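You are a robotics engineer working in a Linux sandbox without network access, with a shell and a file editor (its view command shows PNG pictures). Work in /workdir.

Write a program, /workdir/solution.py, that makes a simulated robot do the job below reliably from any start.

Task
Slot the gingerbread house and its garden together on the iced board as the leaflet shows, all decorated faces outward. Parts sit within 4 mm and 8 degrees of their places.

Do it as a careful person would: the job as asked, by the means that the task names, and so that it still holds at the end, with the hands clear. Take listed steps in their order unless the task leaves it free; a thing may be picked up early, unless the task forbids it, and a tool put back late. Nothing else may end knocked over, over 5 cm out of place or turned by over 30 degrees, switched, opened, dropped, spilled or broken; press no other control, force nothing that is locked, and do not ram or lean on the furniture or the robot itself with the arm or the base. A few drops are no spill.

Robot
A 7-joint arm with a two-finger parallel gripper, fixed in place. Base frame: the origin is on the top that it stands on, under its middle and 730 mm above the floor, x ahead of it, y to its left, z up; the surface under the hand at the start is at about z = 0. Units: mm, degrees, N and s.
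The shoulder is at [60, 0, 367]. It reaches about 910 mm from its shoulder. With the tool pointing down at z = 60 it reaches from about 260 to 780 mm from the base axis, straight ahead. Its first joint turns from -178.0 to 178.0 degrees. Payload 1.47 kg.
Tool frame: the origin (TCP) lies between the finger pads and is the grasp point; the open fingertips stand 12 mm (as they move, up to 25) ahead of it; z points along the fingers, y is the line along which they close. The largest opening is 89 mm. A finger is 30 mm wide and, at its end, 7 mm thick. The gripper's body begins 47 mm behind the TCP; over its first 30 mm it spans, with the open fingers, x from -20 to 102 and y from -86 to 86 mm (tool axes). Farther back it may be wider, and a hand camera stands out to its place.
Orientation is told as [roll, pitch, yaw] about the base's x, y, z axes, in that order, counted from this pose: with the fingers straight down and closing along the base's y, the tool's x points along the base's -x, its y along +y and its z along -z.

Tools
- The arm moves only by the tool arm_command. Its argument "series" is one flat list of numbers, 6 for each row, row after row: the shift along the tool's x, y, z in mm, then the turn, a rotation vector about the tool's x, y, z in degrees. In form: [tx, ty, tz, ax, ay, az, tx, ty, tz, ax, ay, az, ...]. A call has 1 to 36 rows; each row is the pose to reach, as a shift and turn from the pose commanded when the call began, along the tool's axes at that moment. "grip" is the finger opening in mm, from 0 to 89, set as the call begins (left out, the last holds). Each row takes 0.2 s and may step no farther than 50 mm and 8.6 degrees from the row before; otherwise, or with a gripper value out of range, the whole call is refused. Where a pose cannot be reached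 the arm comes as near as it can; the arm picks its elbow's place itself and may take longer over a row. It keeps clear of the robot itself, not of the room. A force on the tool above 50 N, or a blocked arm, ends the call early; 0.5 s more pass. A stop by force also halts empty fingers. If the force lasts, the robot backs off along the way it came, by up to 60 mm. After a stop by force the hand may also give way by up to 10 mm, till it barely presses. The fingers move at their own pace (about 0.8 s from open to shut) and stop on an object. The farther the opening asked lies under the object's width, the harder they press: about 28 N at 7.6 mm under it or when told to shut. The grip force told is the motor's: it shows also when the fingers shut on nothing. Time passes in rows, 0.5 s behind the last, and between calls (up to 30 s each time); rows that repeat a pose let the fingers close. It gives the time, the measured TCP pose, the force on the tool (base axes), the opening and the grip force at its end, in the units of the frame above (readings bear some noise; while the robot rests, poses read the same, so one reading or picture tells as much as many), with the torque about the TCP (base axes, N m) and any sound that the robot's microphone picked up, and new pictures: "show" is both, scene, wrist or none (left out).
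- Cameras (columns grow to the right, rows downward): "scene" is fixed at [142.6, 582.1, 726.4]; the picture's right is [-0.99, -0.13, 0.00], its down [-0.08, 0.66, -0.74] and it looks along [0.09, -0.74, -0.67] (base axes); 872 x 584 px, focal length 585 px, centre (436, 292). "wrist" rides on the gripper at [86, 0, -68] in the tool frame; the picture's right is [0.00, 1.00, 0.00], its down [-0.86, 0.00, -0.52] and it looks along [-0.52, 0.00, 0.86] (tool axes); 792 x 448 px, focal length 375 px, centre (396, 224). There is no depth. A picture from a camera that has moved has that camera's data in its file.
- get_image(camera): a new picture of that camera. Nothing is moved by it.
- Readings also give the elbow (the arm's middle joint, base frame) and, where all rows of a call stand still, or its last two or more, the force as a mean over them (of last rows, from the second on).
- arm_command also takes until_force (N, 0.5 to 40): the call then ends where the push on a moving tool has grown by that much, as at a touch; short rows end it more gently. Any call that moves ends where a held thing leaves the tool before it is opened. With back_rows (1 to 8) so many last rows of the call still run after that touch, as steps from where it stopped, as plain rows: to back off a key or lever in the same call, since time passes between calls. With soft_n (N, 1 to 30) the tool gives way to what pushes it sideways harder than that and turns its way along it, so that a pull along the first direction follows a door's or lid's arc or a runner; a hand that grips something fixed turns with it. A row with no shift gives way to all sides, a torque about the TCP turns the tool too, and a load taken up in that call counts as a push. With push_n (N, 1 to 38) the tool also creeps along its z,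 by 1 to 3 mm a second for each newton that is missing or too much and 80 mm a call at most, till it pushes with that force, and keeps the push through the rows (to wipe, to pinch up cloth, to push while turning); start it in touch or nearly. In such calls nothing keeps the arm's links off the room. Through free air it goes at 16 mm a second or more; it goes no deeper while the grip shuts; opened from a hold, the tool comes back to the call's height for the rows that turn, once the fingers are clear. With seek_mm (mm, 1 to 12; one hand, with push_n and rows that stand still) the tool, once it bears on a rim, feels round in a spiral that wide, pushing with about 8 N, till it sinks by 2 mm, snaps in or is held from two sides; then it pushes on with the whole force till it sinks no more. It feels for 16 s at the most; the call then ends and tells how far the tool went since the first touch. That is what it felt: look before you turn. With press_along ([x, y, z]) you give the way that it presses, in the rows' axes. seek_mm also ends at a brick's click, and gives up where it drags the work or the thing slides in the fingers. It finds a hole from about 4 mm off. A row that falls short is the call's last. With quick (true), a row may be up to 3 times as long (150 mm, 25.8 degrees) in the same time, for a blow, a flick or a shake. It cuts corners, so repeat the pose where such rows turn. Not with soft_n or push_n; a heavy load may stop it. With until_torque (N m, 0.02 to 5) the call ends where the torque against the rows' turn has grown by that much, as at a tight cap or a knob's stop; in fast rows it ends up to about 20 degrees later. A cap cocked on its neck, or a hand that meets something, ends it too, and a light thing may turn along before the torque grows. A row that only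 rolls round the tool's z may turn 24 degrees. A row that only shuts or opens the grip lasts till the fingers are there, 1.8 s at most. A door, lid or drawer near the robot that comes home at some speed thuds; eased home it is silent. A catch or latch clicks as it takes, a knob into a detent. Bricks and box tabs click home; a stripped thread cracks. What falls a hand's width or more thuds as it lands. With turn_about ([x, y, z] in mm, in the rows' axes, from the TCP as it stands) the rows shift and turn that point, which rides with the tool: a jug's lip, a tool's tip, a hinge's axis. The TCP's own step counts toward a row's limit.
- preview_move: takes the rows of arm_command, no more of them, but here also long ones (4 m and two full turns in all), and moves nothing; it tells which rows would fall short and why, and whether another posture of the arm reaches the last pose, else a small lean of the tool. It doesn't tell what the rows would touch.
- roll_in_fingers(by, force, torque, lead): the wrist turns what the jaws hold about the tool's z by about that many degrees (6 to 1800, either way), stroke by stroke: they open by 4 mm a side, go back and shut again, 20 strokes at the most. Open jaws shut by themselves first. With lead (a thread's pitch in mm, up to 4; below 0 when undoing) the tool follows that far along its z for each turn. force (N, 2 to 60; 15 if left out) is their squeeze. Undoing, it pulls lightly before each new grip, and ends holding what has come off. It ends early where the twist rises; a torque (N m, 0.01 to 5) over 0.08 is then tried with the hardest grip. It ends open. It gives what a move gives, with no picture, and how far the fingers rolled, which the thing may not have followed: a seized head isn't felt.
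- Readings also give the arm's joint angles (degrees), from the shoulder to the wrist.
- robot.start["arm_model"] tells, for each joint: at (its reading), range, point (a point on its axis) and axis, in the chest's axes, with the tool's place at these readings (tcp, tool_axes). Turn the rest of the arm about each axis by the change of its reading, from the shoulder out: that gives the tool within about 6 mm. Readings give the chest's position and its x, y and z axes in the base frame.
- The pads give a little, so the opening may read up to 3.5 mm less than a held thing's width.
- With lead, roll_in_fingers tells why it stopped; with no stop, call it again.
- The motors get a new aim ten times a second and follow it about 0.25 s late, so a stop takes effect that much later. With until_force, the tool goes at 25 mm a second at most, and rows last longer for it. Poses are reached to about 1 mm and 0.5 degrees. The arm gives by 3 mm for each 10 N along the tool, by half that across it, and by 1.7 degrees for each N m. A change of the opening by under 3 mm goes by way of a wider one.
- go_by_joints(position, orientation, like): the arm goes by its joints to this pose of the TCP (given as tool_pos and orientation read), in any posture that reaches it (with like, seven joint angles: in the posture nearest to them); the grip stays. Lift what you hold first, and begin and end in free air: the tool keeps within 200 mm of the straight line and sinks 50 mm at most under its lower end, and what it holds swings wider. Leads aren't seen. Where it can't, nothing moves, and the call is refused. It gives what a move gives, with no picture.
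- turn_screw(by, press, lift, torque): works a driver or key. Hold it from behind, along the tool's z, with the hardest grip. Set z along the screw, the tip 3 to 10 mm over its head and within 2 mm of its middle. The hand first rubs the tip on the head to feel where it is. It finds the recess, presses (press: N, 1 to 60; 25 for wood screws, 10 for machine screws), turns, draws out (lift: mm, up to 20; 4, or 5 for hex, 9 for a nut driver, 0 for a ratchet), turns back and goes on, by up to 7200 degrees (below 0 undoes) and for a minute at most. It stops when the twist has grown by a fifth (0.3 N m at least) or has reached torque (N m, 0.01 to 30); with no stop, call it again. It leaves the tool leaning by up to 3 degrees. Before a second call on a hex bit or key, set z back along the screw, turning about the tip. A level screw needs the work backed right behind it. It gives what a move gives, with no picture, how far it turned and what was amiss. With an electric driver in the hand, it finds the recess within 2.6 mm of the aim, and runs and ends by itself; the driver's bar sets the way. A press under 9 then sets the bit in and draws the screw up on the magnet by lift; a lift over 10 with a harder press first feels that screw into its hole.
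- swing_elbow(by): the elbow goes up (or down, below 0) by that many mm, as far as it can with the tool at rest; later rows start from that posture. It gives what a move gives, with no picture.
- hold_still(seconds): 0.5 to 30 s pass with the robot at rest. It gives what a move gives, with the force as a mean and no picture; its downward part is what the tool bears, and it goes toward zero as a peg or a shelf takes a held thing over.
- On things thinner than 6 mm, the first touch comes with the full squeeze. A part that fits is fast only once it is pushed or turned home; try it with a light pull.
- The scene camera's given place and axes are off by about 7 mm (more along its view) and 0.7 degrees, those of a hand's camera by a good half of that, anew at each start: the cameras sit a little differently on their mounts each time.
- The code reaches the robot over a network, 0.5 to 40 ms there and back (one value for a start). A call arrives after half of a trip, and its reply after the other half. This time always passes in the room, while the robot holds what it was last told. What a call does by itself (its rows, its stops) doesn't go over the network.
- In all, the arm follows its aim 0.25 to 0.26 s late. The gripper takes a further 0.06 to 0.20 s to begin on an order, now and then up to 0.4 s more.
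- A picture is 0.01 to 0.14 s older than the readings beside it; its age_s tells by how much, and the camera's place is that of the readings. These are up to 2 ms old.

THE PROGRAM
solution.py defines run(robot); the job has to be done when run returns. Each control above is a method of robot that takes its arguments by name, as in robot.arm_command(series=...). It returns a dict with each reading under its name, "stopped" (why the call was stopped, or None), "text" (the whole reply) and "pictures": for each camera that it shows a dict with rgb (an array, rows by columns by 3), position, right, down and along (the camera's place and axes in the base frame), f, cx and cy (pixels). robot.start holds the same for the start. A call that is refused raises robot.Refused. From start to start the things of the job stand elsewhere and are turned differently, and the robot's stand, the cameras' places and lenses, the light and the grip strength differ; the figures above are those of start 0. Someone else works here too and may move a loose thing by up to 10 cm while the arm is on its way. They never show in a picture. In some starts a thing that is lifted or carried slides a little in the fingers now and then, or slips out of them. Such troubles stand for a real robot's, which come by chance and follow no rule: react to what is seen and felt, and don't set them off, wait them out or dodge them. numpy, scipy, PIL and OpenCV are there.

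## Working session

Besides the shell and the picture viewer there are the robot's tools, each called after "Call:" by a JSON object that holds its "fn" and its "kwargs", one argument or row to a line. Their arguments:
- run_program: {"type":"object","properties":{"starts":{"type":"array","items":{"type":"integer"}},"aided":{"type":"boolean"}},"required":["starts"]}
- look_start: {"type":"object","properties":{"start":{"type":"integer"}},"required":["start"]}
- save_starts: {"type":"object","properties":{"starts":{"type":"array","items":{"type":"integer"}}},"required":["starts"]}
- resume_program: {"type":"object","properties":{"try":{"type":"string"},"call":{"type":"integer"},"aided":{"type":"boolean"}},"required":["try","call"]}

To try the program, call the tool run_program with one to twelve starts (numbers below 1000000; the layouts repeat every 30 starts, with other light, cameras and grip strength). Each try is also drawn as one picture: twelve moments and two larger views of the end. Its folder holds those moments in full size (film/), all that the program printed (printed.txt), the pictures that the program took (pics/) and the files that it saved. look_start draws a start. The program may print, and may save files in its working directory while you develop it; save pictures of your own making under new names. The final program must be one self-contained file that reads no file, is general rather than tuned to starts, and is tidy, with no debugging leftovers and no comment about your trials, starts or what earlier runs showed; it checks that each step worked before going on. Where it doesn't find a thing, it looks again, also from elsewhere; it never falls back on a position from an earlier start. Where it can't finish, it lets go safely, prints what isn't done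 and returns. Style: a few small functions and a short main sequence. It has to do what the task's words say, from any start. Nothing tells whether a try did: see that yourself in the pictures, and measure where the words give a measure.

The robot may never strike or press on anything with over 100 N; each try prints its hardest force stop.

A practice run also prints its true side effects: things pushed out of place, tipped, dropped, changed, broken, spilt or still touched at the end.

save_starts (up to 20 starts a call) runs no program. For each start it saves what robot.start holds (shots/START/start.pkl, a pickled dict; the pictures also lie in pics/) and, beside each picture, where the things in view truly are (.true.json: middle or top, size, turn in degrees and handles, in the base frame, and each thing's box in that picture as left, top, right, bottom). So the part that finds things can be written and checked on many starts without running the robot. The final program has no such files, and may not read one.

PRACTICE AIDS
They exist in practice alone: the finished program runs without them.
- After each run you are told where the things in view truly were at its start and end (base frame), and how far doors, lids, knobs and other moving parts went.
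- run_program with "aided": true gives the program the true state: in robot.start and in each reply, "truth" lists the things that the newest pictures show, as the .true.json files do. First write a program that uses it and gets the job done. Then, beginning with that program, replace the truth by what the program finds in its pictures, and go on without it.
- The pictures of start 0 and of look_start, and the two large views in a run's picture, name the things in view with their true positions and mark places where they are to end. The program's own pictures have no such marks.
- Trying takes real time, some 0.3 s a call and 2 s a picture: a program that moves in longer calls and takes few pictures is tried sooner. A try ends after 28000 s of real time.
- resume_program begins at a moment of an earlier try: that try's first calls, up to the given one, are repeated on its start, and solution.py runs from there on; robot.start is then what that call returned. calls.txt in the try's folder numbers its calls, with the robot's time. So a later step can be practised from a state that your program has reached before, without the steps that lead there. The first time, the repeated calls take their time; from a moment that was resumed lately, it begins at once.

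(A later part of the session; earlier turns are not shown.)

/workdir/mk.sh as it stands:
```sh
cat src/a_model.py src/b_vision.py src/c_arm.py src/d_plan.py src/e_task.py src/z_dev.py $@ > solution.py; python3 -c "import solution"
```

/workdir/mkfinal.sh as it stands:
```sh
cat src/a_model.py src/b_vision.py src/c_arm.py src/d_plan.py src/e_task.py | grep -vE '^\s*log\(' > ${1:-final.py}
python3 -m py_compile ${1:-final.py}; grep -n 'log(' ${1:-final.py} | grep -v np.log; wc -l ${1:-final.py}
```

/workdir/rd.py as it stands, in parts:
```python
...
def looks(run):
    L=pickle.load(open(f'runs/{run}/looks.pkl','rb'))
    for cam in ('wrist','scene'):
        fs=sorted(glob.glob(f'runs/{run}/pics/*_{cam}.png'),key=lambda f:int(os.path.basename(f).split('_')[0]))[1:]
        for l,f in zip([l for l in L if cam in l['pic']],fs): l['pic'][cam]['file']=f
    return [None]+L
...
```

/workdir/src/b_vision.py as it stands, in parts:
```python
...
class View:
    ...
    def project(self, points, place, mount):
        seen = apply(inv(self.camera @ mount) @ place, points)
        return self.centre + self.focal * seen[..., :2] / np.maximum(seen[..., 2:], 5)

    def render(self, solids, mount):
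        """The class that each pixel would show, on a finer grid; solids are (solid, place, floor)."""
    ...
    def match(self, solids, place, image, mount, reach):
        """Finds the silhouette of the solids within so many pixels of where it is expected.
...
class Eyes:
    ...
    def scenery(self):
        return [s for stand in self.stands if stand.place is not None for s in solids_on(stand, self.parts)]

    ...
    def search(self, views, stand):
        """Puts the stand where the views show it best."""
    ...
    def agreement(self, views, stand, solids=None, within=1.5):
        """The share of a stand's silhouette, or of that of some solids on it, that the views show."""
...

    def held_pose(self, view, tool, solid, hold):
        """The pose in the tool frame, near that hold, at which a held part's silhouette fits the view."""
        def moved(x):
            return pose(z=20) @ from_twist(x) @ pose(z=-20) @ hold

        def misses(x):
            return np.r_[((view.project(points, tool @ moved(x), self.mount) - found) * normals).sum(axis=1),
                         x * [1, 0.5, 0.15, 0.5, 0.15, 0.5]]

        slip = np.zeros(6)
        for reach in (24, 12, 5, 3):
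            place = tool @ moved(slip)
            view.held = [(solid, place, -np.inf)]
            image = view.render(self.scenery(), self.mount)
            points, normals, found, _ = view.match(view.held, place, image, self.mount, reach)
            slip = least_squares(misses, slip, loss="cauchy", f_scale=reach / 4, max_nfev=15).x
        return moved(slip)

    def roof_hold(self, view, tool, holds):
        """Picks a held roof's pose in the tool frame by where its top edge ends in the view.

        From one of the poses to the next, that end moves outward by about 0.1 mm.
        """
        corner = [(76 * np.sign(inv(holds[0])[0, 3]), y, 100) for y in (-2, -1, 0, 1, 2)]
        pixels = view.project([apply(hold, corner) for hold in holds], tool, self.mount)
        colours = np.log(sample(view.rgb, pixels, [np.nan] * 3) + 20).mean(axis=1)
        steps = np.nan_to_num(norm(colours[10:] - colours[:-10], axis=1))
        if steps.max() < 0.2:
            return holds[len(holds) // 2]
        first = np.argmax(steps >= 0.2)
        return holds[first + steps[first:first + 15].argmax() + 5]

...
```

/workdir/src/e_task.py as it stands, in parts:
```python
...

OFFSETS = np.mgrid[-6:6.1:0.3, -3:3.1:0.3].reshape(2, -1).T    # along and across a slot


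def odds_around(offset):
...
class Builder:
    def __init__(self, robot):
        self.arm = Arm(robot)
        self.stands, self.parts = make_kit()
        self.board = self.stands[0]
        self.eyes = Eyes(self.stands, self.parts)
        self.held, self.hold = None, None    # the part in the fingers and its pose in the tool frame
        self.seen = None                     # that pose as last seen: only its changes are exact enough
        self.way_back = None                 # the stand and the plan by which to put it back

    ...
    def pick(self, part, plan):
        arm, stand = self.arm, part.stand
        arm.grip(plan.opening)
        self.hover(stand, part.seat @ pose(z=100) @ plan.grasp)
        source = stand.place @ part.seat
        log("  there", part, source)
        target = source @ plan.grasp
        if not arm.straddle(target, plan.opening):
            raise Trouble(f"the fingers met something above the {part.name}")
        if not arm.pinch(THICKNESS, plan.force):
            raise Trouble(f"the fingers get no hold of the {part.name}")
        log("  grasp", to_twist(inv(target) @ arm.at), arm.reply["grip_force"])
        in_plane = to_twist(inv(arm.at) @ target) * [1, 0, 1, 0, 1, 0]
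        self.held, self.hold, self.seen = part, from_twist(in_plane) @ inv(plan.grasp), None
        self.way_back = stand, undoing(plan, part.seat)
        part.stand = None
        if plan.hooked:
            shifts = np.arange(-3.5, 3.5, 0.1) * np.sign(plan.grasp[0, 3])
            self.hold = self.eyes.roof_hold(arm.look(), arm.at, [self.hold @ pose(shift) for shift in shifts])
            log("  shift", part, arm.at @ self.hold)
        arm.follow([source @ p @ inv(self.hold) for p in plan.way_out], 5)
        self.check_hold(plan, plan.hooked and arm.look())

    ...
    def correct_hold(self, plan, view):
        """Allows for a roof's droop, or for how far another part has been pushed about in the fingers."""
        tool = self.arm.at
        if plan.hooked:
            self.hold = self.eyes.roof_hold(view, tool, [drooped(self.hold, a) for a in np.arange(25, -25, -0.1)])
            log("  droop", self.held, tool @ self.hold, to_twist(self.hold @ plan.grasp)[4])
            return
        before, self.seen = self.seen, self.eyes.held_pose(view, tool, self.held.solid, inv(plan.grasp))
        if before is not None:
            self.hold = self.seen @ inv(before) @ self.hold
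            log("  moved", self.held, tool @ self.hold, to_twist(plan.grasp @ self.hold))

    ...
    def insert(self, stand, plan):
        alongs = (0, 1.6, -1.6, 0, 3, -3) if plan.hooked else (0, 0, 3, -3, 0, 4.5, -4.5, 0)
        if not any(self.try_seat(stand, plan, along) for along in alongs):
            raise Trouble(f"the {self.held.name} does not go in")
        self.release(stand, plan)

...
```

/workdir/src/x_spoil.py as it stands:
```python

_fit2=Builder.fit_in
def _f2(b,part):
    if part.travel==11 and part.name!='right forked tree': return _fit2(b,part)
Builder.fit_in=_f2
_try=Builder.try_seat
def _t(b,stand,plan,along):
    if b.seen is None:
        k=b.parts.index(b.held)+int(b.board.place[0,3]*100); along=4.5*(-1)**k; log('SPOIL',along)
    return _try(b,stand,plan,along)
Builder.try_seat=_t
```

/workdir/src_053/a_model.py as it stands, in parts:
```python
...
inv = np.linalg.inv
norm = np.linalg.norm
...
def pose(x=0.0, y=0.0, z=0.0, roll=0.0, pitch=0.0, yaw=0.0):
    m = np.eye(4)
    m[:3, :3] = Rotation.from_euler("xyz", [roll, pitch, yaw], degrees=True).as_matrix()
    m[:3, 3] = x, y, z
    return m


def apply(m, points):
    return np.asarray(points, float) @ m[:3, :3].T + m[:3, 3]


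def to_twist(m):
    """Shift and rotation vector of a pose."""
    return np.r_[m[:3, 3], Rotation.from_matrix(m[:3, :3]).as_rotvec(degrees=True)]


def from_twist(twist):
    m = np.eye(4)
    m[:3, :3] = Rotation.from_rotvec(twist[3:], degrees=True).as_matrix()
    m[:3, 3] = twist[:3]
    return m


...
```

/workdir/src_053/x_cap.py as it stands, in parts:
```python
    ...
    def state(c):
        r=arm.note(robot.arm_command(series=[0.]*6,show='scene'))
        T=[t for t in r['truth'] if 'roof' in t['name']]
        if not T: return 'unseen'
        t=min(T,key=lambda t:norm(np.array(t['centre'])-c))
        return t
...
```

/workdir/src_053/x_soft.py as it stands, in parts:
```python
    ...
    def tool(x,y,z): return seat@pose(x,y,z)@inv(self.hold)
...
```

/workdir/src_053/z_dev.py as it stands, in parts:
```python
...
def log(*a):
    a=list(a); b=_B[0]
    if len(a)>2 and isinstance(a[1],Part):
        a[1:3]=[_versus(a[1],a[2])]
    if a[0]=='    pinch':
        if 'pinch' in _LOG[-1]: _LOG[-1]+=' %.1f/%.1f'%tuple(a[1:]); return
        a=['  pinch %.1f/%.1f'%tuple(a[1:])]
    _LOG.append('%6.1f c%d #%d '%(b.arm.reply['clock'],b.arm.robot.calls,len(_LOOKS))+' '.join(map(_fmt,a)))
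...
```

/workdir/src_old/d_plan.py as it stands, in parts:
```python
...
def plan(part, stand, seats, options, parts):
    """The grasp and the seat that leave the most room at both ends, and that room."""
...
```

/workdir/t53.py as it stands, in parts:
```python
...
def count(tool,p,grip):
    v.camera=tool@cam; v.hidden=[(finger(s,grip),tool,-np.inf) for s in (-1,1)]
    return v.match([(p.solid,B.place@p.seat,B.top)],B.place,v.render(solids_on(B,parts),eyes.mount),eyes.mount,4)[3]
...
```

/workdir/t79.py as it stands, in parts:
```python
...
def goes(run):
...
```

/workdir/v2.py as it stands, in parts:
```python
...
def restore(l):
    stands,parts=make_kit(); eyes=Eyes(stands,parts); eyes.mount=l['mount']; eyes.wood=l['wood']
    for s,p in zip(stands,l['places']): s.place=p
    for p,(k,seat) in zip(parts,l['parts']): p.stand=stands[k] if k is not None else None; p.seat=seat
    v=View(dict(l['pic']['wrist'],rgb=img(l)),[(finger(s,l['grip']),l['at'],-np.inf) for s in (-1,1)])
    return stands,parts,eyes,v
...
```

```bash
cd /workdir; ls -l --time-style=full-iso runs/055_*/solution.py runs/055_*/log.txt runs/049_*/log.txt runs/049_start270/solution.py runs/053_*/log.txt| cut -c30-; for s in 28 261 220 1; do echo "== $s"; awk '/feel/{printf "%s ", $(NF-1); last=$(NF-3) $(NF-2); next} /plan 0/{sub(/.*#[0-9]+ /,""); printf "\n%s\n",$0; next} /moved/{sub(/.*moved /,""); printf "\n   %s : ",$0; next} /placed/{sub(/.*placed /,""); printf " %s P %s",last,$0}' runs/055_start$s/log.txt | sed -E 's/([0-9]\.[0-9])[0-9]/\1/g' | cut -c1-190; echo; done
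```

```text
7 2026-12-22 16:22:47.767006076 +0000 runs/049_start270/log.txt
3 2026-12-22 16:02:28.969945775 +0000 runs/049_start270/solution.py
1 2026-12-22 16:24:38.776076176 +0000 runs/049_start271/log.txt
5 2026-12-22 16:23:28.409798306 +0000 runs/049_start272/log.txt
2 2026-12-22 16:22:40.465403154 +0000 runs/049_start273/log.txt
3 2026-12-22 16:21:51.266682834 +0000 runs/049_start274/log.txt
4 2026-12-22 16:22:51.147709644 +0000 runs/049_start275/log.txt
0 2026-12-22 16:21:31.559142568 +0000 runs/049_start276/log.txt
4 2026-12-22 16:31:44.603923561 +0000 runs/049_start277/log.txt
0 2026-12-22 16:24:22.597367354 +0000 runs/049_start278/log.txt
1 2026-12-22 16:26:12.583702892 +0000 runs/049_start279/log.txt
3 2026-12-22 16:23:14.833235055 +0000 runs/049_start280/log.txt
6 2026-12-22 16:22:29.234144610 +0000 runs/049_start281/log.txt
6 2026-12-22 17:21:43.528947908 +0000 runs/053_start1/log.txt
4 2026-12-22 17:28:05.360484295 +0000 runs/053_start12/log.txt
8 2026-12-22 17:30:59.045473124 +0000 runs/053_start17/log.txt
4 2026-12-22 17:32:11.395641073 +0000 runs/053_start24/log.txt
5 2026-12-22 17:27:02.586242436 +0000 runs/053_start26/log.txt
7 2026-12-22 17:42:51.554957640 +0000 runs/053_start28/log.txt
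3 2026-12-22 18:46:49.779912281 +0000 runs/055_start1/log.txt
7 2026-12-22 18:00:23.977817261 +0000 runs/055_start1/solution.py
2 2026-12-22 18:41:27.779436108 +0000 runs/055_start220/log.txt
7 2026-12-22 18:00:22.177789794 +0000 runs/055_start220/solution.py
6 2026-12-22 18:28:12.244167168 +0000 runs/055_start261/log.txt
7 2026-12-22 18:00:20.803906894 +0000 runs/055_start261/solution.py
5 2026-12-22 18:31:01.941871205 +0000 runs/055_start28/log.txt
7 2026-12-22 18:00:22.085564518 +0000 runs/055_start28/solution.py
== 28

     13.6 c10 #3   REFUSED go_by_joints it found no way there; nothing moved : 
left wall plan 0 lean [-0.0 0.0]
5 6 5 6 7 7 7 7 7 6 7 7 7 8 7 8 
   true[-0.1 -0.5 0.4] yaw -0 tilt 2 [2.1 0.9 2.7 0.8 -2.0 -0.1] : 7 8 6 8 4 8 5 9 7 8 5 8 7 9 7 
   true[-0.1 -0.7 -0.0] yaw 0 tilt 1 [3.0 1.0 4.3 0.8 -3.6 -0.0] : 4 5 6 6 6 6 6 7 5 7 6 8 8 9 6 9 5 
   true[0.6 -0.2 -1.2] yaw -0 tilt 4 [6.8 1.2 6.6 0.8 -8.4 0.0] : 5 6 7 6 5 7 9 7 7 21  [2.51.1] P true[-0.1 -0.0 0.5] yaw -0 tilt 0 True
right wall plan 0 lean [-10.0 0.0]
5 5 5 5 6 5 6 6 7 7 7 7 7 7 7 8 8 9 10 
   true[1.0 0.1 -0.8] yaw -0 tilt 0 [-0.6 -0.1 3.9 -0.2 -0.7 0.0] : 18  [0.0-0.2] P true[1.2 -0.9 0.5] yaw -0 tilt 0 True
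left forked tree plan 0 lean [-0.0 0.0]
5 5 5 7 5 7 7 5 8 6 6 6 7 22  [-3.00.4] P true[1.8 0.7 0.5] yaw -0 tilt 0 True
left fence plan 0 lean [15.0 0.0]
5 6 6 7 7 7 7 7 7 5 7 7 8 8 7 8 
   true[0.2 -0.0 0.5] yaw 0 tilt 3 [-2.0 0.0 1.0 0.4 1.8 -0.1] : 7 7 10 7 7 7 9 9 6 9 7 7 22  [0.81.8] P true[1.5 1.5 0.0] yaw -0 tilt 0 True
right fence plan 0 lean [20.0 0.0]
5 5 6 6 6 6 7 7 7 5 7 8 7 7 7 7 8 
   - [-2.2 -1.0 1.5 -0.7 5.6 1.0] : 16 9 6 6 7 8 6 6 6 5 6 5 9 6 7 
   - [-3.5 -2.4 1.0 -0.2 7.4 4.8] : 6 6 6 6 6 7 7 7 7 7 7 8 8 8 8 
   - [-4.2 -0.0 3.0 0.4 8.7 1.3] : 7 7 5 6 6 8 7 7 7 7 11 8 8 10 6 
   - [-4.2 1.5 2.5 1.7 10.0 -0.7] : 9 11 10 9 10 12 8 11 9 9 11 10 21  [1.00.9] P - True
gingerbread man plan 0 lean [30.0 0.0]
5 5 5 6 5 6 6 6 7 7 7 7 8 8 8 9 9 8 
   true[1.6 0.1 0.5] yaw 1 tilt 4 [-2.3 -0.1 2.7 -0.1 2.5 -0.1] : 9 8 8 6 9 21  [-0.71.7] P true[1.3 1.0 0.0] yaw -0 tilt 1 True
snowman plan 0 lean [-20.0 0.0]
6 5 5 6 8 6 6 8 7 8 7 8 9 7 11 
   true[2.0 0.2 1.7] yaw -0 tilt 0 [-1.1 0.4 0.4 0.4 0.7 -0.0] : 10 9 9 9 10 8 10 7 8 10 22  [-0.82.0] P true[0.6 1.7 0.0] yaw 1 tilt 1 True

== 261

      5.9 c4 #0   REFUSED go_by_joints it found no way there; nothing moved : 
left wall plan 0 lean [-0.0 0.0]
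5 6 6 5 5 7 6 7 7 6 5 8 6 7 7 8 
   true[-0.3 -0.3 0.6] yaw -0 tilt 1 [1.3 0.9 0.0 0.7 -1.6 0.2] : 9 8 7 8 12 8 7 9 22  [1.10.5] P true[0.7 0.6 0.5] yaw 0 tilt 0 True
right wall plan 0 lean [-0.0 0.0]
5 5 5 6 6 7 7 7 7 7 9 8 8 8 8 9 9 8 
   true[-0.5 0.7 5.7] yaw 0 tilt 2 [-0.9 -0.2 -3.9 -0.0 0.3 0.1] : 18  [0.4-0.1] P true[-1.3 0.1 0.5] yaw 0 tilt 0 True
board plan 0 lean [25.0 10.0]
18 
left forked tree plan 0 lean [-0.0 0.0]
5 5 5 5 8 6 7 6 9 6 9 8 9 22  [1.9-1.1] P true[-1.5 -0.9 0.5] yaw 0 tilt 0 True
left fence plan 0 lean [40.0 -0.0]
5 5 5 7 6 6 6 8 6 10 7 7 9 8 10 8 9 7 
   true[2.3 -0.1 -1.5] yaw -0 tilt 1 [-1.0 0.2 3.2 0.0 -2.1 0.0] : 18  [0.00.0] P true[1.7 -0.6 0.0] yaw 0 tilt 0 True
right fence plan 0 lean [-0.0 0.0]
5 5 5 5 5 5 6 6 6 6 6 6 7 6 6 7 7 7 7 7 7 
   - [-1.0 -0.1 1.4 -0.2 1.2 0.1] : 9 10 10 6 7 12 8 11 7 6 5 8 8 7 7 
   - [-0.5 -0.2 2.0 -0.0 1.0 0.2] : 7 9 7 7 8 6 8 6 8 15 10 8 9 11 9 10 10 10 11 8 9 12 9 10 
   - [-1.3 0.0 4.0 0.2 2.0 0.1] : 5 7 6 5 5 6 9 6 9 9 6 8 6 8 7 7 
   - [-0.9 0.3 5.4 0.1 1.8 0.0] : 10 7 9 7 8 8 8 12 9 8 8 9 9 9 9 
   - [-1.0 0.0 6.8 0.0 2.1 0.1] : 5 5 6 6 7 6 7 7 7 7 8 8 8 8 9 9 9 
   - [-2.3 0.3 8.4 0.0 3.1 0.0] : 4 6 5 5 6 6 8 7 7 7 9 8 8 9 10 9 
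   - [-5.2 -0.2 4.9 0.0 6.3 0.1] : 16 18  [-1.0-0.1] P - True
gingerbread man plan 0 lean [25.0 0.0]
6 6 7 6 7 7 11 7 10 9 10 8 7 8 8 
   true[1.6 0.4 0.1] yaw -0 tilt 2 [0.0 -0.5 2.1 -0.2 0.4 -0.2] : 9 21  [-1.20.3] P true[0.3 0.8 0.0] yaw 0 tilt 1 True
snowman plan 0 lean [5.0 0.0]
5 7 6 5 9 6 7 7 7 6 10 8 7 9 22  [-1.41.0] P true[1.2 0.3 0.0] yaw -0 tilt 0 True

== 220

      8.8 c4 #0   REFUSED go_by_joints it found no way there; nothing moved : 
left wall plan 0 lean [20.0 0.0]
5 5 6 6 6 7 6 7 7 7 7 6 7 8 8 8 9 
   true[2.8 0.3 -2.5] yaw -0 tilt 3 [-1.2 0.0 4.1 -0.0 -0.3 0.1] : 4 3 4 5 6 9 5 8 6 6 7 1 6 2 6 7 7 7 0 
   true[5.8 0.5 -5.4] yaw 0 tilt 6 [-3.5 -0.3 8.0 0.0 0.0 0.2] : 1 1 2 2 1 2 2 2 2 2 2 3 2 3 2 
   true[5.8 -0.1 -5.6] yaw -0 tilt 7 [-3.1 -0.1 8.8 0.0 -0.0 0.1] : 2 2 2 2 2 2 2 2 3 2 3 3 2 2 3 
   true[5.8 0.6 -5.5] yaw 0 tilt 7 [-2.1 -0.0 9.1 -0.0 -0.3 0.1] : 1 1 2 1 1 1 1 2 2 2 2 1 2 2 2 
   true[5.9 0.8 -5.6] yaw -0 tilt 7 [-2.6 -0.2 9.6 -0.0 -0.1 0.2] : 0 1 1 1 1 1 1 2 1 1 1 1 2 2 2 
   true[5.2 -0.0 -5.7] yaw -0 tilt 7 [-2.1 -0.5 10.3 -0.2 -0.3 0.2] : 2 2 2 3 2 2 3 2 2 6 5 3 6 3 6 4 1 2 6 2 1 2 3 2 
   true[5.2 0.5 -4.9] yaw -0 tilt 7 [-1.1 -0.5 10.2 -0.3 -0.5 0.2] : 1 1 1 2 2 2 2 2 2 2 3 2 2 2 2 
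   true[6.3 -0.6 -6.1] yaw -0 tilt 7 [-1.7 0.5 11.5 -0.0 -0.4 0.1] : 3 4 3 3 3 3 3 3 3 3 4 3 3 3 4 
   true[3.5 -0.4 -3.6] yaw -0 tilt 7 [2.8 0.5 9.6 -0.5 -4.3 -0.1] : 5 5 4 18 18 18 18 19  [0.1-0.3] P true[3.3 -1.2 0.5] yaw 1 tilt 0 True
left wall plan 0 lean [15.0 0.0]
7 8 5 7 20  [0.8-0.0] P true[0.3 -0.0 0.5] yaw -0 tilt 0 True
right wall plan 0 lean [-0.0 0.0]
7 6 7 5 9 7 8 6 6 9 21  [1.80.5] P true[-2.0 0.2 0.5] yaw -0 tilt 0 True
board plan 0 lean [25.0 -10.0]
18 
left forked tree plan 0 lean [-0.0 0.0]
4 5 5 5 5 5 5 6 6 6 7 6 9 9 9 7 8 10 22  [3.7-1.1] P true[1.6 -0.7 0.5] yaw -0 tilt 0 True
left fence plan 0 lean [25.0 0.0]
6 5 5 5 5 7 7 6 8 8 9 8 11 9 7 
   true[1.1 -0.8 1.3] yaw 2 tilt 3 [-3.1 1.5 0.2 0.7 3.6 -2.0] : 5 6 5 8 5 7 6 9 6 8 8 10 7 7 8 9 
   true[1.6 -1.0 1.1] yaw 3 tilt 3 [-3.6 1.3 2.1 0.6 3.1 -2.0] : 8 7 6 9 8 8 9 8 9 9 8 9 12 8 9 
   true[2.4 -1.7 2.0] yaw 2 tilt 0 [-4.6 2.5 3.5 2.4 4.7 -2.1] : 8 7 9 8 8 9 11 9 11 11 11 10 12 12 9 
   true[2.3 -1.4 0.4] yaw 2 tilt 4 [-3.9 1.4 6.8 0.8 5.5 -1.9] : 8 8 9 9 8 9 11 9 8 9 13 9 11 11 9 
   true[1.9 -1.3 0.9] yaw 2 tilt 3 [-4.3 1.3 8.1 0.6 7.2 -1.7] : 6 7 7 7 7 9 8 10 8 8 8 8 10 9 8 
   true[1.9 -1.3 8.4] yaw 2 tilt 1 [-4.5 0.2 2.1 -1.6 5.7 -1.7] : 18  [-0.5-0.7] P true[1.0 -0.7 7.0] yaw 1 tilt 14 True
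right fence plan 0 lean [20.0 0.0]
5 6 6 6 6 7 7 7 7 8 8 8 8 7 5 9 
   - [3.5 -0.0 0.6 0.1 -4.1 0.0] : 11 12 18  [0.0-1.3] P - True
gingerbread man plan 0 lean [35.0 0.0]
5 5 7 7 6 6 9 7 9 7 7 10 9 8 10 13 12 14 12 12 22  [-4.10.3] P true[1.4 -0.2 0.0] yaw -0 tilt 1 True
snowman plan 0 lean [-20.0 0.0]

   1817.4 c1507 #66   REFUSED go_by_joints it found no way there; nothing moved : 5 5 6 6 7 7 7 7 7 8 8 9 9 9 9 10 10 
   true[1.3 0.0 1.8] yaw -1 tilt 2 [-0.2 -0.6 1.4 -0.4 1.1 0.2] : 10 8 11 22  [-0.7-1.1] P true[0.8 -0.7 0.0] yaw -0 tilt 0 True

== 1

      6.1 c4 #0   REFUSED go_by_joints it found no way there; nothing moved : 
left wall plan 0 lean [-0.0 0.0]
5 5 6 7 7 7 7 8 8 9 6 10 10 9 10 7 9 
   true[-0.3 -0.3 0.4] yaw -0 tilt 2 [-2.0 0.5 2.8 0.7 2.2 0.0] : 7 6 5 5 8 6 7 6 6 8 6 7 10 7 7 
   true[-0.3 0.0 0.7] yaw -0 tilt 1 [-2.1 0.7 4.1 0.6 2.5 0.0] : 5 7 6 6 6 7 7 9 7 8 8 8 8 9 8 8 
   true[-0.2 -0.3 0.1] yaw -0 tilt 1 [-0.9 0.3 6.2 0.6 1.0 0.0] : 9 7 6 7 6 7 7 11 9 7 10 8 7 10 21  [0.91.4] P true[-2.2 1.0 0.5] yaw -0 tilt 0 True
right wall plan 0 lean [-0.0 0.0]
5 6 6 6 7 7 7 7 8 8 9 8 8 8 8 8 
   true[1.4 -0.7 0.1] yaw -0 tilt 2 [1.6 0.9 2.3 0.7 -2.0 0.0] : 20  [-0.50.2] P true[0.8 -0.2 0.5] yaw -0 tilt 0 True
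board plan 0 lean [25.0 10.0]
9 19 
left forked tree plan 0 lean [-0.0 0.0]
5 5 5 5 5 6 6 6 6 6 6 7 7 7 7 8 7 8 8 8 
   true[-1.5 0.0 -4.5] yaw -0 tilt 2 [1.8 0.0 7.3 0.0 -2.3 -0.3] : 0 1 1 0 3 1 2 1 2 2 1 2 2 3 2 
   true[-3.4 0.4 5.0] yaw 0 tilt 4 [-7.8 -0.1 0.0 0.1 13.9 -0.3] : 16 17 16 17 17 17 18  [-1.10.8] P true[-3.0 0.8 6.5] yaw 0 tilt 17 True
left fence plan 0 lean [-0.0 0.0]

    801.8 c652 #33   REFUSED go_by_joints it found no way there; nothing moved : 5 5 5 5 6 5 6 6 6 7 7 7 7 8 8 8 8 8 8 
   true[1.7 -0.5 -0.2] yaw -1 tilt 2 [0.6 -0.1 2.6 -0.1 -1.1 0.1] : 6 21  [-1.0-0.4] P true[1.3 -0.8 0.0] yaw -0 tilt 0 True
right fence plan 0 lean [15.0 0.0]

    980.0 c806 #39   REFUSED go_by_joints it found no way there; nothing moved : 5 5 6 6 6 7 8 8 8 8 9 7 9 10 10 10 11 
   true[1.2 0.0 -1.3] yaw 0 tilt 4 [-0.2 -0.0 3.6 0.4 1.0 0.3] : 9 6 9 9 7 7 7 10 7 5 6 6 8 6 7 
   true[1.8 0.4 0.4] yaw -1 tilt 1 [-0.0 -0.1 2.7 0.3 0.8 0.1] : 6 8 7 7 7 10 9 8 8 10 9 12 11 11 10 14 11 13 10 11 15 12 11 13 13 13 
   true[1.7 0.5 2.1] yaw 0 tilt 3 [0.3 0.1 5.6 0.5 -0.7 0.2] : 9 8 11 8 9 8 10 9 12 11 9 11 15 14 12 12 14 11 22  [2.40.3] P true[1.3 0.5 0.0] yaw -0 tilt 0 True
gingerbread man plan 0 lean [50.0 0.0]
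5 5 5 5 5 5 6 7 6 7 7 7 8 7 7 8 8 7 8 8 8 
   true[2.8 -0.4 1.6] yaw -0 tilt 4 [-0.2 0.1 0.5 0.0 0.4 -0.0] : 9 8 9 9 9 9 10 9 9 10 10 9 8 11 7 
   true[4.0 0.3 2.9] yaw -0 tilt 10 [1.2 -0.3 0.4 -0.0 -0.9 0.1] : 10 10 11 10 10 10 11 10 11 11 11 12 12 12 12 
   true[3.7 0.4 4.1] yaw 0 tilt 12 [3.3 -0.5 0.5 -0.3 -2.7 0.2] : 14 14 14 14 15 15 14 15 14 15 14 14 15 15 13 
   true[4.7 0.3 5.7] yaw -0 tilt 14 [3.1 -0.6 0.2 -0.0 -2.8 0.2] : 15 15 15 16 15 16 15 16 15 15 16 17 16 15 15 
   true[5.9 0.1 7.3] yaw -1 tilt 18 [5.5 -0.0 0.0 -0.0 -5.2 0.0] : 15 15 15 16 16 15 14 16 15 16 15 16 16 16 17 
   true[6.0 -0.3 7.6] yaw 1 tilt 19 [3.4 -0.2 1.4 -0.0 -1.9 -0.0] : 19  [-0.0-0.1] P true[-16.6 0.7 -4.0] yaw 1 tilt 56 True
snowman plan 0 lean [30.0 0.0]
6 6 6 6 6 6 7 7 7 7 8 6 8 8 8 
   true[0.0 0.4 4.1] yaw -0 tilt 5 [3.7 0.6 -1.7 0.8 -3.8 0.1] : 14 13 21  [-1.00.0] P true[-0.4 -0.2 0.0] yaw -0 tilt 0 True
```

```bash
cd /workdir && cat > t81.py <<'E'
exec(open('t79.py').read().split("if __name__=='__main__':\n  for")[0])
from multiprocessing import Pool
def fit(self,view,tool,solid,hold,x0,centre,W,reaches):
    def moved(x): return pose(z=20) @ from_twist(x) @ pose(z=-20) @ hold
    def misses(x):
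        return np.r_[((view.project(points, tool @ moved(x), self.mount) - found) * normals).sum(axis=1), (x-centre)*W]
    x=x0
    for reach in reaches:
        place=tool@moved(x); view.held=[(solid,place,-np.inf)]
        points,normals,found,_=view.match(view.held,place,view.render(self.scenery(),self.mount),self.mount,reach)
        x=least_squares(misses,x,loss='cauchy',f_scale=reach/4,max_nfev=15).x
    return moved(x),x
def fitp(self,view,tool,solid,hold,x0,centre,W,reaches):
    pinch=pose(*apply(inv(hold),[0,0,20]))
    def moved(x): return hold@pinch@from_twist(x)@inv(pinch)
    def misses(x):
        e=((view.project(points, tool @ moved(x), self.mount) - found) * normals).sum(axis=1)
        return np.r_[e/(1+(3*e/reach)**2)**.25, (x-centre)*W]
    x=x0
    for reach in reaches:
        place=tool@moved(x); view.held=[(solid,place,-np.inf)]
        points,normals,found,_=view.match(view.held,place,view.render(self.scenery(),self.mount),self.mount,reach)
        x=least_squares(misses,x,max_nfev=15).x
    return moved(x),x
V={'now':(fit,0,0,[1,.5,.15,.5,.15,.5],(24,12,5,3)),
   'part warm':(fitp,1,0,[2,1,.15,1,.15,2],(20,10,5,3)),
   'creep':(fitp,1,1.8,[2,1,.5,1,.15,2],(20,10,5,3)),
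   'creep2':(fitp,1,1.8,[4,1,1,1,.15,2],(20,10,5,3))}
def job(run):
    L=looks(run); out=[]
    for name,lean,G in goes(run):
        if len(G)<2: continue
        hold=L[G[0][0]]['load']; R={}; state={}
        for k,(i,_) in enumerate(G[:6]):
            l=L[i]; stands,parts,eyes,v=restore(l); p=[p for p in parts if p.name==name][0]
            c=apply(l['at']@hold,[0,0,p.height/2]); t=min(l['truth'],key=lambda t:norm(t['centre']-c))
            if norm(t['centre']-c)>25: break
            row=[]
            for key,(f,warm,creep,W,reaches) in [('none',(0,)*5),*V.items()]:
                if f: h,x=f(eyes,v,l['at'],p.solid,hold,state[key][3] if k and warm else np.zeros(6),np.array([0,0,creep*k,0,0,0.]),np.array(W),reaches if k else reaches[warm:])
                else: h,x=hold,0
                if k==0: state[key]=[inv(h)@hold,t['centre']-c,None,x]
                state[key][3]=x; at=l['at']@h@state[key][0]
                e=(t['centre']-apply(at,[0,0,p.height/2])-state[key][1])@at[:3,:3]
                row.append([e[0],e[2],np.degrees(np.arccos(min(at[2,2],1)))-t['tilt']])
            if k: out.append((run[9:],name,lean,np.array(row)))
    return out
R=sum(Pool(2).map(job,['055_start28','055_start261','055_start220','055_start1']),[])
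print('none',list(V))
for r in R: print('%3s %-8s %3d'%(r[0],r[1][-8:],r[2]),' | '.join('%4.1f %4.1f %3.0f'%tuple(e) for e in r[3]))
A=np.array([r[3] for r in R]); print(np.mean(abs(A),0).round(2).tolist())
for run in ['055_start28','055_start261','055_start220','055_start1']:
    L=looks(run); o=[]
    for ln in open(f'runs/{run}/log.txt'):
        m=re.search(r'#\d+ (.*) plan 0',ln)
        if m: name=m[1]
        m=re.search(r'#(\d+)   placed',ln)
        if m:
            stands,parts,eyes,v=restore(L[int(m[1])]); p=[p for p in parts if p.name==name][0]
            o.append('%s %.2f'%(name[-5:],eyes.agreement([v],p.stand,[(p.solid,p.stand.place@p.seat,p.stand.top)],2.5)))
    print(run,o)
E
time python3 t81.py
```

```text
none ['now', 'part warm', 'creep', 'creep2']
 28 eft wall   0  0.2  2.3  -2 | -0.1  0.7   0 | -0.2  0.9   0 | -0.2  0.7   0 | -0.4  0.6  -0
 28 eft wall   0  0.2  3.4   1 | -0.2  0.3   0 | -0.3  0.6   0 | -0.3  0.9   0 | -0.6  0.2  -0
 28 eft wall   0  1.9  4.4  -0 |  0.6 -0.8   1 |  0.5  0.5   0 |  0.4 -0.1   0 |  0.1  0.0  -1
 28 ght wall -10 -0.3  3.3   0 |  1.0 -1.1   1 |  0.4  1.6   1 |  0.3  1.6   1 |  0.3  1.1   1
 28 ft fence  15 -0.9  1.1  -3 | -0.8 -0.5  -1 | -0.7 -0.6  -2 | -0.7 -0.6  -2 | -0.7 -0.8  -2
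 28 read man  30 -0.4  2.0  -4 |  0.1 -0.1  -2 |  0.0  0.9  -3 |  0.1  0.5  -2 |  0.2  0.3  -2
 28 snowman  -20  0.9  1.7   0 |  1.2  1.5   1 |  1.2  1.4   1 |  0.9  0.6   0 |  0.7  0.2   0
261 eft wall   0  0.3  0.9  -1 |  0.2  0.4   1 | -0.1  4.1   1 | -0.1  2.2  -0 | -0.2 -0.5   1
261 ght wall   0 -0.8  1.4  -2 | -0.1  5.5  -2 | -0.4  6.0  -1 | -0.3  3.9  -2 | -0.7 -0.4  -1
261 ft fence  40 -0.4  1.3  -1 |  1.4 -2.6   3 |  1.4 -0.6   3 |  1.4 -0.7   3 |  1.9 -0.5   8
261 read man  25  0.1  1.6  -2 |  0.2 -0.2  -2 |  0.0  0.1  -1 |  0.0 -0.3  -2 | -0.0 -0.2  -1
220 eft wall  20  0.2  0.8  -3 |  1.4 -2.8  -3 |  1.4 -2.6  -3 |  1.4 -2.4  -3 |  1.3 -1.8  -3
220 eft wall  20  1.2  1.9  -6 |  4.4 -5.7  -5 |  4.4 -5.3  -5 |  4.4 -4.9  -5 |  3.3 -3.5  -5
220 eft wall  20  1.5  2.5  -7 |  4.4 -6.0  -7 |  4.4 -5.6  -7 |  4.4 -5.3  -7 | -1.1 -1.0   2
220 eft wall  20  2.3  2.9  -7 |  4.4 -5.8  -7 |  4.4 -5.6  -7 |  4.3 -5.4  -7 |  0.7 -2.8  -1
220 eft wall  20  2.1  3.2  -6 |  4.5 -5.9  -6 |  4.4 -5.7  -6 |  4.4 -5.7  -6 |  0.8 -3.9  -2
220 ft fence  25  0.5  1.9  -3 |  0.2 -0.1   1 |  0.0  0.5  -1 | -0.1  0.2  -1 | -0.2  0.1  -0
220 ft fence  25  0.2  3.7   1 |  0.1 -0.1   0 |  0.2  0.1   0 |  0.2  0.1   0 |  0.2  0.1   0
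220 ft fence  25  0.6  5.7   3 |  0.2 -0.3   1 |  0.2 -0.6   2 |  0.2 -0.5   2 |  0.3 -0.2   4
220 ft fence  25  1.5  7.4   1 | -0.2 -2.4  -1 |  0.0 -2.6   3 |  0.1 -2.3   3 |  0.2 -1.5   5
220 ft fence  25  1.5  9.0   2 | -0.7 -2.5   1 | -0.4 -2.6   6 | -0.4 -2.4   6 | -0.2 -1.6   8
220 snowman  -20  0.4  3.5  -2 |  0.2  1.9  -1 |  0.7  2.5  -1 |  0.5  1.8  -1 |  0.5  1.7  -1
  1 eft wall   0 -0.5  3.1  -2 | -0.4  1.0   0 | -0.2  0.6   0 | -0.2  0.6   0 | -0.1  1.0  -1
  1 eft wall   0 -0.4  4.7   1 | -0.3  1.2  -1 | -0.2  1.0  -1 | -0.2  0.9  -1 |  0.0  0.9   0
  1 eft wall   0 -0.0  6.3   1 | -0.3  0.7   0 | -0.2  0.5   1 | -0.2  0.5   1 | -0.1  0.5   1
  1 ght wall   0  1.0  2.4  -2 |  0.8  0.3   0 |  0.8  0.3   0 |  0.7  0.3  -0 |  0.6  0.3  -0
  1 ked tree   0 -0.8  1.6  -2 | -1.9 -5.1   1 | -2.0 -5.1   1 | -0.4 -0.3  -1 | -0.1  1.1   0
  1 ked tree   0 -0.2  3.3  -2 | -1.6 -4.0  -3 | -1.5 -3.9  -3 | -0.4 -0.4  -2 | -0.1  1.0  -1
  1 ft fence   0 -0.4  2.5  -2 |  0.2  0.7  -1 |  0.1  0.7  -1 |  0.1  0.6  -1 | -0.0  0.6  -1
  1 ht fence  15  0.1  3.1  -4 | -0.2 -1.3  -3 | -0.2 -1.8  -3 | -0.0 -0.5  -3 |  0.2  0.5  -3
  1 ht fence  15  1.0  4.0   0 |  0.5  0.6  -1 |  0.5  0.0   1 |  0.5  0.1   1 |  0.6  0.1   1
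  1 ht fence  15  0.4  8.6  -2 |  0.3  3.6  -3 |  0.2  1.6  -1 |  0.2  2.1  -2 |  0.3  2.8  -2
  1 read man  50  1.6  1.5  -4 |  1.6  1.3  -4 |  1.6  0.7  -4 |  0.0 -2.5  -2 |  1.0 -0.1  -2
  1 read man  50  3.1  2.7  -9 |  2.7  2.7  -8 |  2.8  2.1  -9 |  0.6 -3.0  -5 |  1.7 -0.7  -5
  1 read man  50  3.6  4.1 -11 |  2.4  3.8 -10 |  4.9 10.6  -7 |  1.5  0.0  -7 |  2.8 -0.4 -11
  1 read man  50  4.3  5.4 -11 |  3.4  5.4 -14 |  6.0 18.0  -4 |  1.4 -1.2 -10 |  1.4 -1.1  -9
  1 read man  50  5.9  7.0 -15 |  4.6  7.0 -15 |  6.1 11.6 -16 |  2.8  0.5 -14 |  3.4 -1.4 -14
  1 snowman   30  0.4  2.3  -5 |  0.3  4.4  -1 | -0.3  4.3  -3 | -0.3  0.8  -3 | -0.3  0.6  -3
[[1.1, 3.38, 3.38], [1.26, 2.38, 2.94], [1.4, 3.0, 2.91], [0.91, 1.51, 2.78], [0.72, 0.95, 2.73]]
055_start28 [' wall 0.95', ' wall 1.00', ' tree 0.96', 'fence 1.00', 'fence 0.95', 'd man 0.99', 'owman 0.86']
055_start261 [' wall 0.97', ' wall 1.00', ' tree 0.89', 'fence 0.97', 'fence 0.94', 'd man 0.85', 'owman 0.94']
055_start220 [' wall 0.95', ' wall 1.00', ' wall 0.99', ' tree 0.97', 'fence 0.94', 'fence 0.95', 'd man 0.99', 'owman 0.98']
055_start1 [' wall 0.94', ' wall 0.99', ' tree 0.81', 'fence 1.00', 'fence 0.98', 'd man 0.77', 'owman 0.97']
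real	0m6.201s
user	0m8.610s
sys	0m0.239s
```

```bash
cd /workdir && python3 - <<'E'
def sub(f,a,b):
    s=open(f).read(); assert s.count(a)==1,(f,a,s.count(a)); open(f,'w').write(s.replace(a,b))
v='src/b_vision.py'; t='src/e_task.py'
s=open(v).read(); i=s.index("    def held_pose"); j=s.index("    def roof_hold")
s=s[:i]+'''    def held_pose(self, view, tool, solid, hold):
        """The pose in the tool frame, near that hold, at which a held part's silhouette fits the view."""
        def moved(x):
            return hold @ pinch @ from_twist(x) @ inv(pinch)

        def misses(x):
            gaps = ((view.project(points, tool @ moved(x), self.mount) - found) * normals).sum(axis=1)
            return np.r_[gaps / np.hypot(1, 3 * gaps / reach) ** 0.5, x * [4, 1, 1, 1, 0.15, 2]]

        pinch, slip = pose(*apply(inv(hold), [0, 0, 20])), np.zeros(6)
        for reach in (20, 10, 5, 3):
            place = tool @ moved(slip)
            view.held = [(solid, place, -np.inf)]
            image = view.render(self.scenery(), self.mount)
            points, normals, found, _ = view.match(view.held, place, image, self.mount, reach)
            slip = least_squares(misses, slip, max_nfev=15).x
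        return moved(slip)

'''+s[j:]; open(v,'w').write(s)
sub(t,"        self.seen = None                     # that pose as last seen: only its changes are exact enough\n","        self.sights = []                     # that pose as seen before each go; only its changes are exact enough\n")
sub(t,"self.held, self.hold, self.seen = part, from_twist(in_plane) @ inv(plan.grasp), None","self.held, self.hold, self.sights = part, from_twist(in_plane) @ inv(plan.grasp), []")
sub(t,'''        before, self.seen = self.seen, self.eyes.held_pose(view, tool, self.held.solid, inv(plan.grasp))
        if before is not None:
            self.hold = self.seen @ inv(before) @ self.hold
''','''        expected = inv(plan.grasp) @ pose(z=CREEP * len(self.sights))
        self.sights.append(self.eyes.held_pose(view, tool, self.held.solid, expected))
        if len(self.sights) > 1:
            self.hold = self.sights[-1] @ inv(self.sights[-2]) @ self.hold
''')
sub(t,"# along and across a slot\n","# along and across a slot\nCREEP = 1.8    # about how far a go in vain pushes a part up between the fingers\n")
sub(t,"(0, 0, 3, -3, 0, 4.5, -4.5, 0)","(0, 0, 1.5, -1.5, 4, -4, 0)")
sub('src/x_spoil.py',"b.seen is None","not b.sights")
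E
cat > t82.py <<'E'
exec(open('t79.py').read().split("if __name__=='__main__':\n  for")[0])
E=[]
for run in ['055_start28','055_start261','055_start220','055_start1','053_start28','049_start277','049_start271','048_start240','048_start261','045_start233','045_start220','040_start215','040_start213','038_start89','038_start76']:
    try: L=looks(run)
    except Exception as e: continue
    for name,lean,G in goes(run):
        if len(G)<2 or (lean==33 and 'roof' in name): continue
        hold=L[G[0][0]]['load']; o=[]
        for k,(i,_) in enumerate(G[:7]):
            l=L[i]; stands,parts,eyes,v=restore(l); p=[p for p in parts if p.name==name][0]
            h=eyes.held_pose(v,l['at'],p.solid,hold@pose(z=1.8*k))
            if k==0: bias=inv(h)@hold
            h=h@bias
            if l['truth']:
                at=l['at']@h; c=apply(at,[0,0,p.height/2]); t=min(l['truth'],key=lambda t:norm(t['centre']-c))
                if norm(t['centre']-c)>25: break
                if k==0: e0=t['centre']-c
                else: E.append([*((t['centre']-c-e0)@at[:3,:3]),np.degrees(np.arccos(min(at[2,2],1)))-t['tilt']])
            elif k: o.append(to_twist(inv(hold)@h)[[0,1,2,4]])
        if o: print(run,name,lean,*o,'->',G[-1][1][-1][:3])
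E=abs(np.array(E)); print(E.mean(0),np.median(E,0),E.max(0))
E
python3 t82.py
```

```text
053_start28 left wall -0.0 [ 5.9 -0.3  2.4 -6.3] [ 5.8  0.7  3.7 -6.4] [ 5.1  0.1  5.2 -6.0] [ 5.4 -0.2  7.3 -6.0] [ 4.5  1.6 11.3 -5.1] [ 6.8  1.3 12.4 -8.7] -> [2.51, -0.77, 23.0]
053_start28 left wall -0.0 [ 2.3 -0.5  2.2 -2.2] [ 4.9 -0.8  4.2 -4.7] [ 5.4 -0.8  6.4 -5.4] -> [-1.01, 0.6, 18.0]
053_start28 right roof -10.0 [ 3.5 -0.2  0.3 -2.7] [ 2.9 -1.1  1.1 -2.7] [ 1.3 -1.3  1.0 -2.3] -> [0.61, -0.54, 20.0]Traceback (most recent call last):
  File "/workdir/t82.py", line 20, in <module>
    if o: print(run,name,lean,*o,'->',G[-1][1][-1][:3])
                                      ~~~~~~~~^^^^
IndexError: list index out of range
```

```bash
cd /workdir && sed -i "s/G\[-1\]\[1\]\[-1\]\[:3\]/G[-1][1][-1:]/; s/(lean==33 and 'roof' in name)/(abs(lean)>30 and 'roof' in name)/" t82.py && python3 t82.py | tail -n +4 | cut -c1-220
cat > src/x_spoil.py <<'E'

_fit2=Builder.fit_in
def _which(b):
    k=int(abs(b.arm.robot.start['pictures']['scene']['position'][0])*10)
    return [k%2,[8,12,13,14,15,12,13][k%7]]
def _f2(b,part):
    k=b.parts.index(part)
    if k>_which(b)[1]: raise SystemExit
    if k in _which(b): return _fit2(b,part)
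Builder.fit_in=_f2
_try=Builder.try_seat
def _t(b,stand,plan,along):
    if len(b.sights)>4: log('GIVE UP'); raise SystemExit
    if not b.sights:
        k=b.parts.index(b.held)+int(b.board.place[0,3]*100); along=4.0*(-1)**k; log('SPOIL',along)
    return _try(b,stand,plan,along)
Builder.try_seat=_t
E
sh mk.sh src/x_spoil.py
```

```text
053_start28 right roof -10.0 [  9.7   0.5  -9.9 -10.3] [ 13.2   0.4 -12.2 -13.9] [ 15.2   0.7 -13.1 -16.2] [ 16.4   0.3 -13.0 -17.8] [ 19.1   2.7 -14.1 -20.8] -> []
049_start277 left fence 25.0 [-1.3 -0.4  2.8  1.5] -> [[0.55, 0.23, 22.0, 23.0]]
049_start271 right wall -0.0 [-0.2  0.1  1.7  0.2] -> [[2.08, 0.34, 22.0, 23.0]]
048_start240 left fence 35.0 [ 2.0 -0.1  2.4 -3.9] -> [[-0.13, -0.19, 21.0, 23.0]]
048_start261 left fence 40.0 [-1.9 -0.2  2.4  3.2] -> [[-0.54, 0.13, 21.0, 23.0]]
045_start233 left fence 25.0 [-1.0  0.5  3.2  1.1] -> [[0.46, 0.58, 20.0, 23.0]]
045_start220 left roof -0.0 [ 4.8  0.0  1.4 -3.5] [ 3.5 -0.6  2.4 -3.3] [ 2.1 -1.0  3.1 -3.0] -> [[0.51, -0.14, 19.0, 24.0]]
045_start220 gingerbread man 50.0 [ 2.8 -0.2  2.2 -2.8] -> [[0.71, 0.33, 22.0, 23.0]]
040_start215 right fence 20.0 [-0.9 -0.4  2.2  1.4] -> [[-1.46, -1.7, 22.0, 23.0]]
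040_start213 right wall -0.0 [ 3.7 -0.6 -0.1 -2.6] -> [[-1.36, -0.04, 21.0, 23.0]]
Traceback (most recent call last):
  File "/workdir/t82.py", line 10, in <module>
    l=L[i]; stands,parts,eyes,v=restore(l); p=[p for p in parts if p.name==name][0]
                                ~~~~~~~^^^
  File "<string>", line 7, in restore
  File "<string>", line 9, in img
KeyError: 'file'
```

```bash
cd /workdir && sed -i "s/,'038_start89','038_start76'//" t82.py && python3 t82.py | tail -1
```

```text
[1.0 0.4 1.1 2.1] [0.4 0.4 0.8 1.0] [11.0  0.9  5.6 12.1]
```

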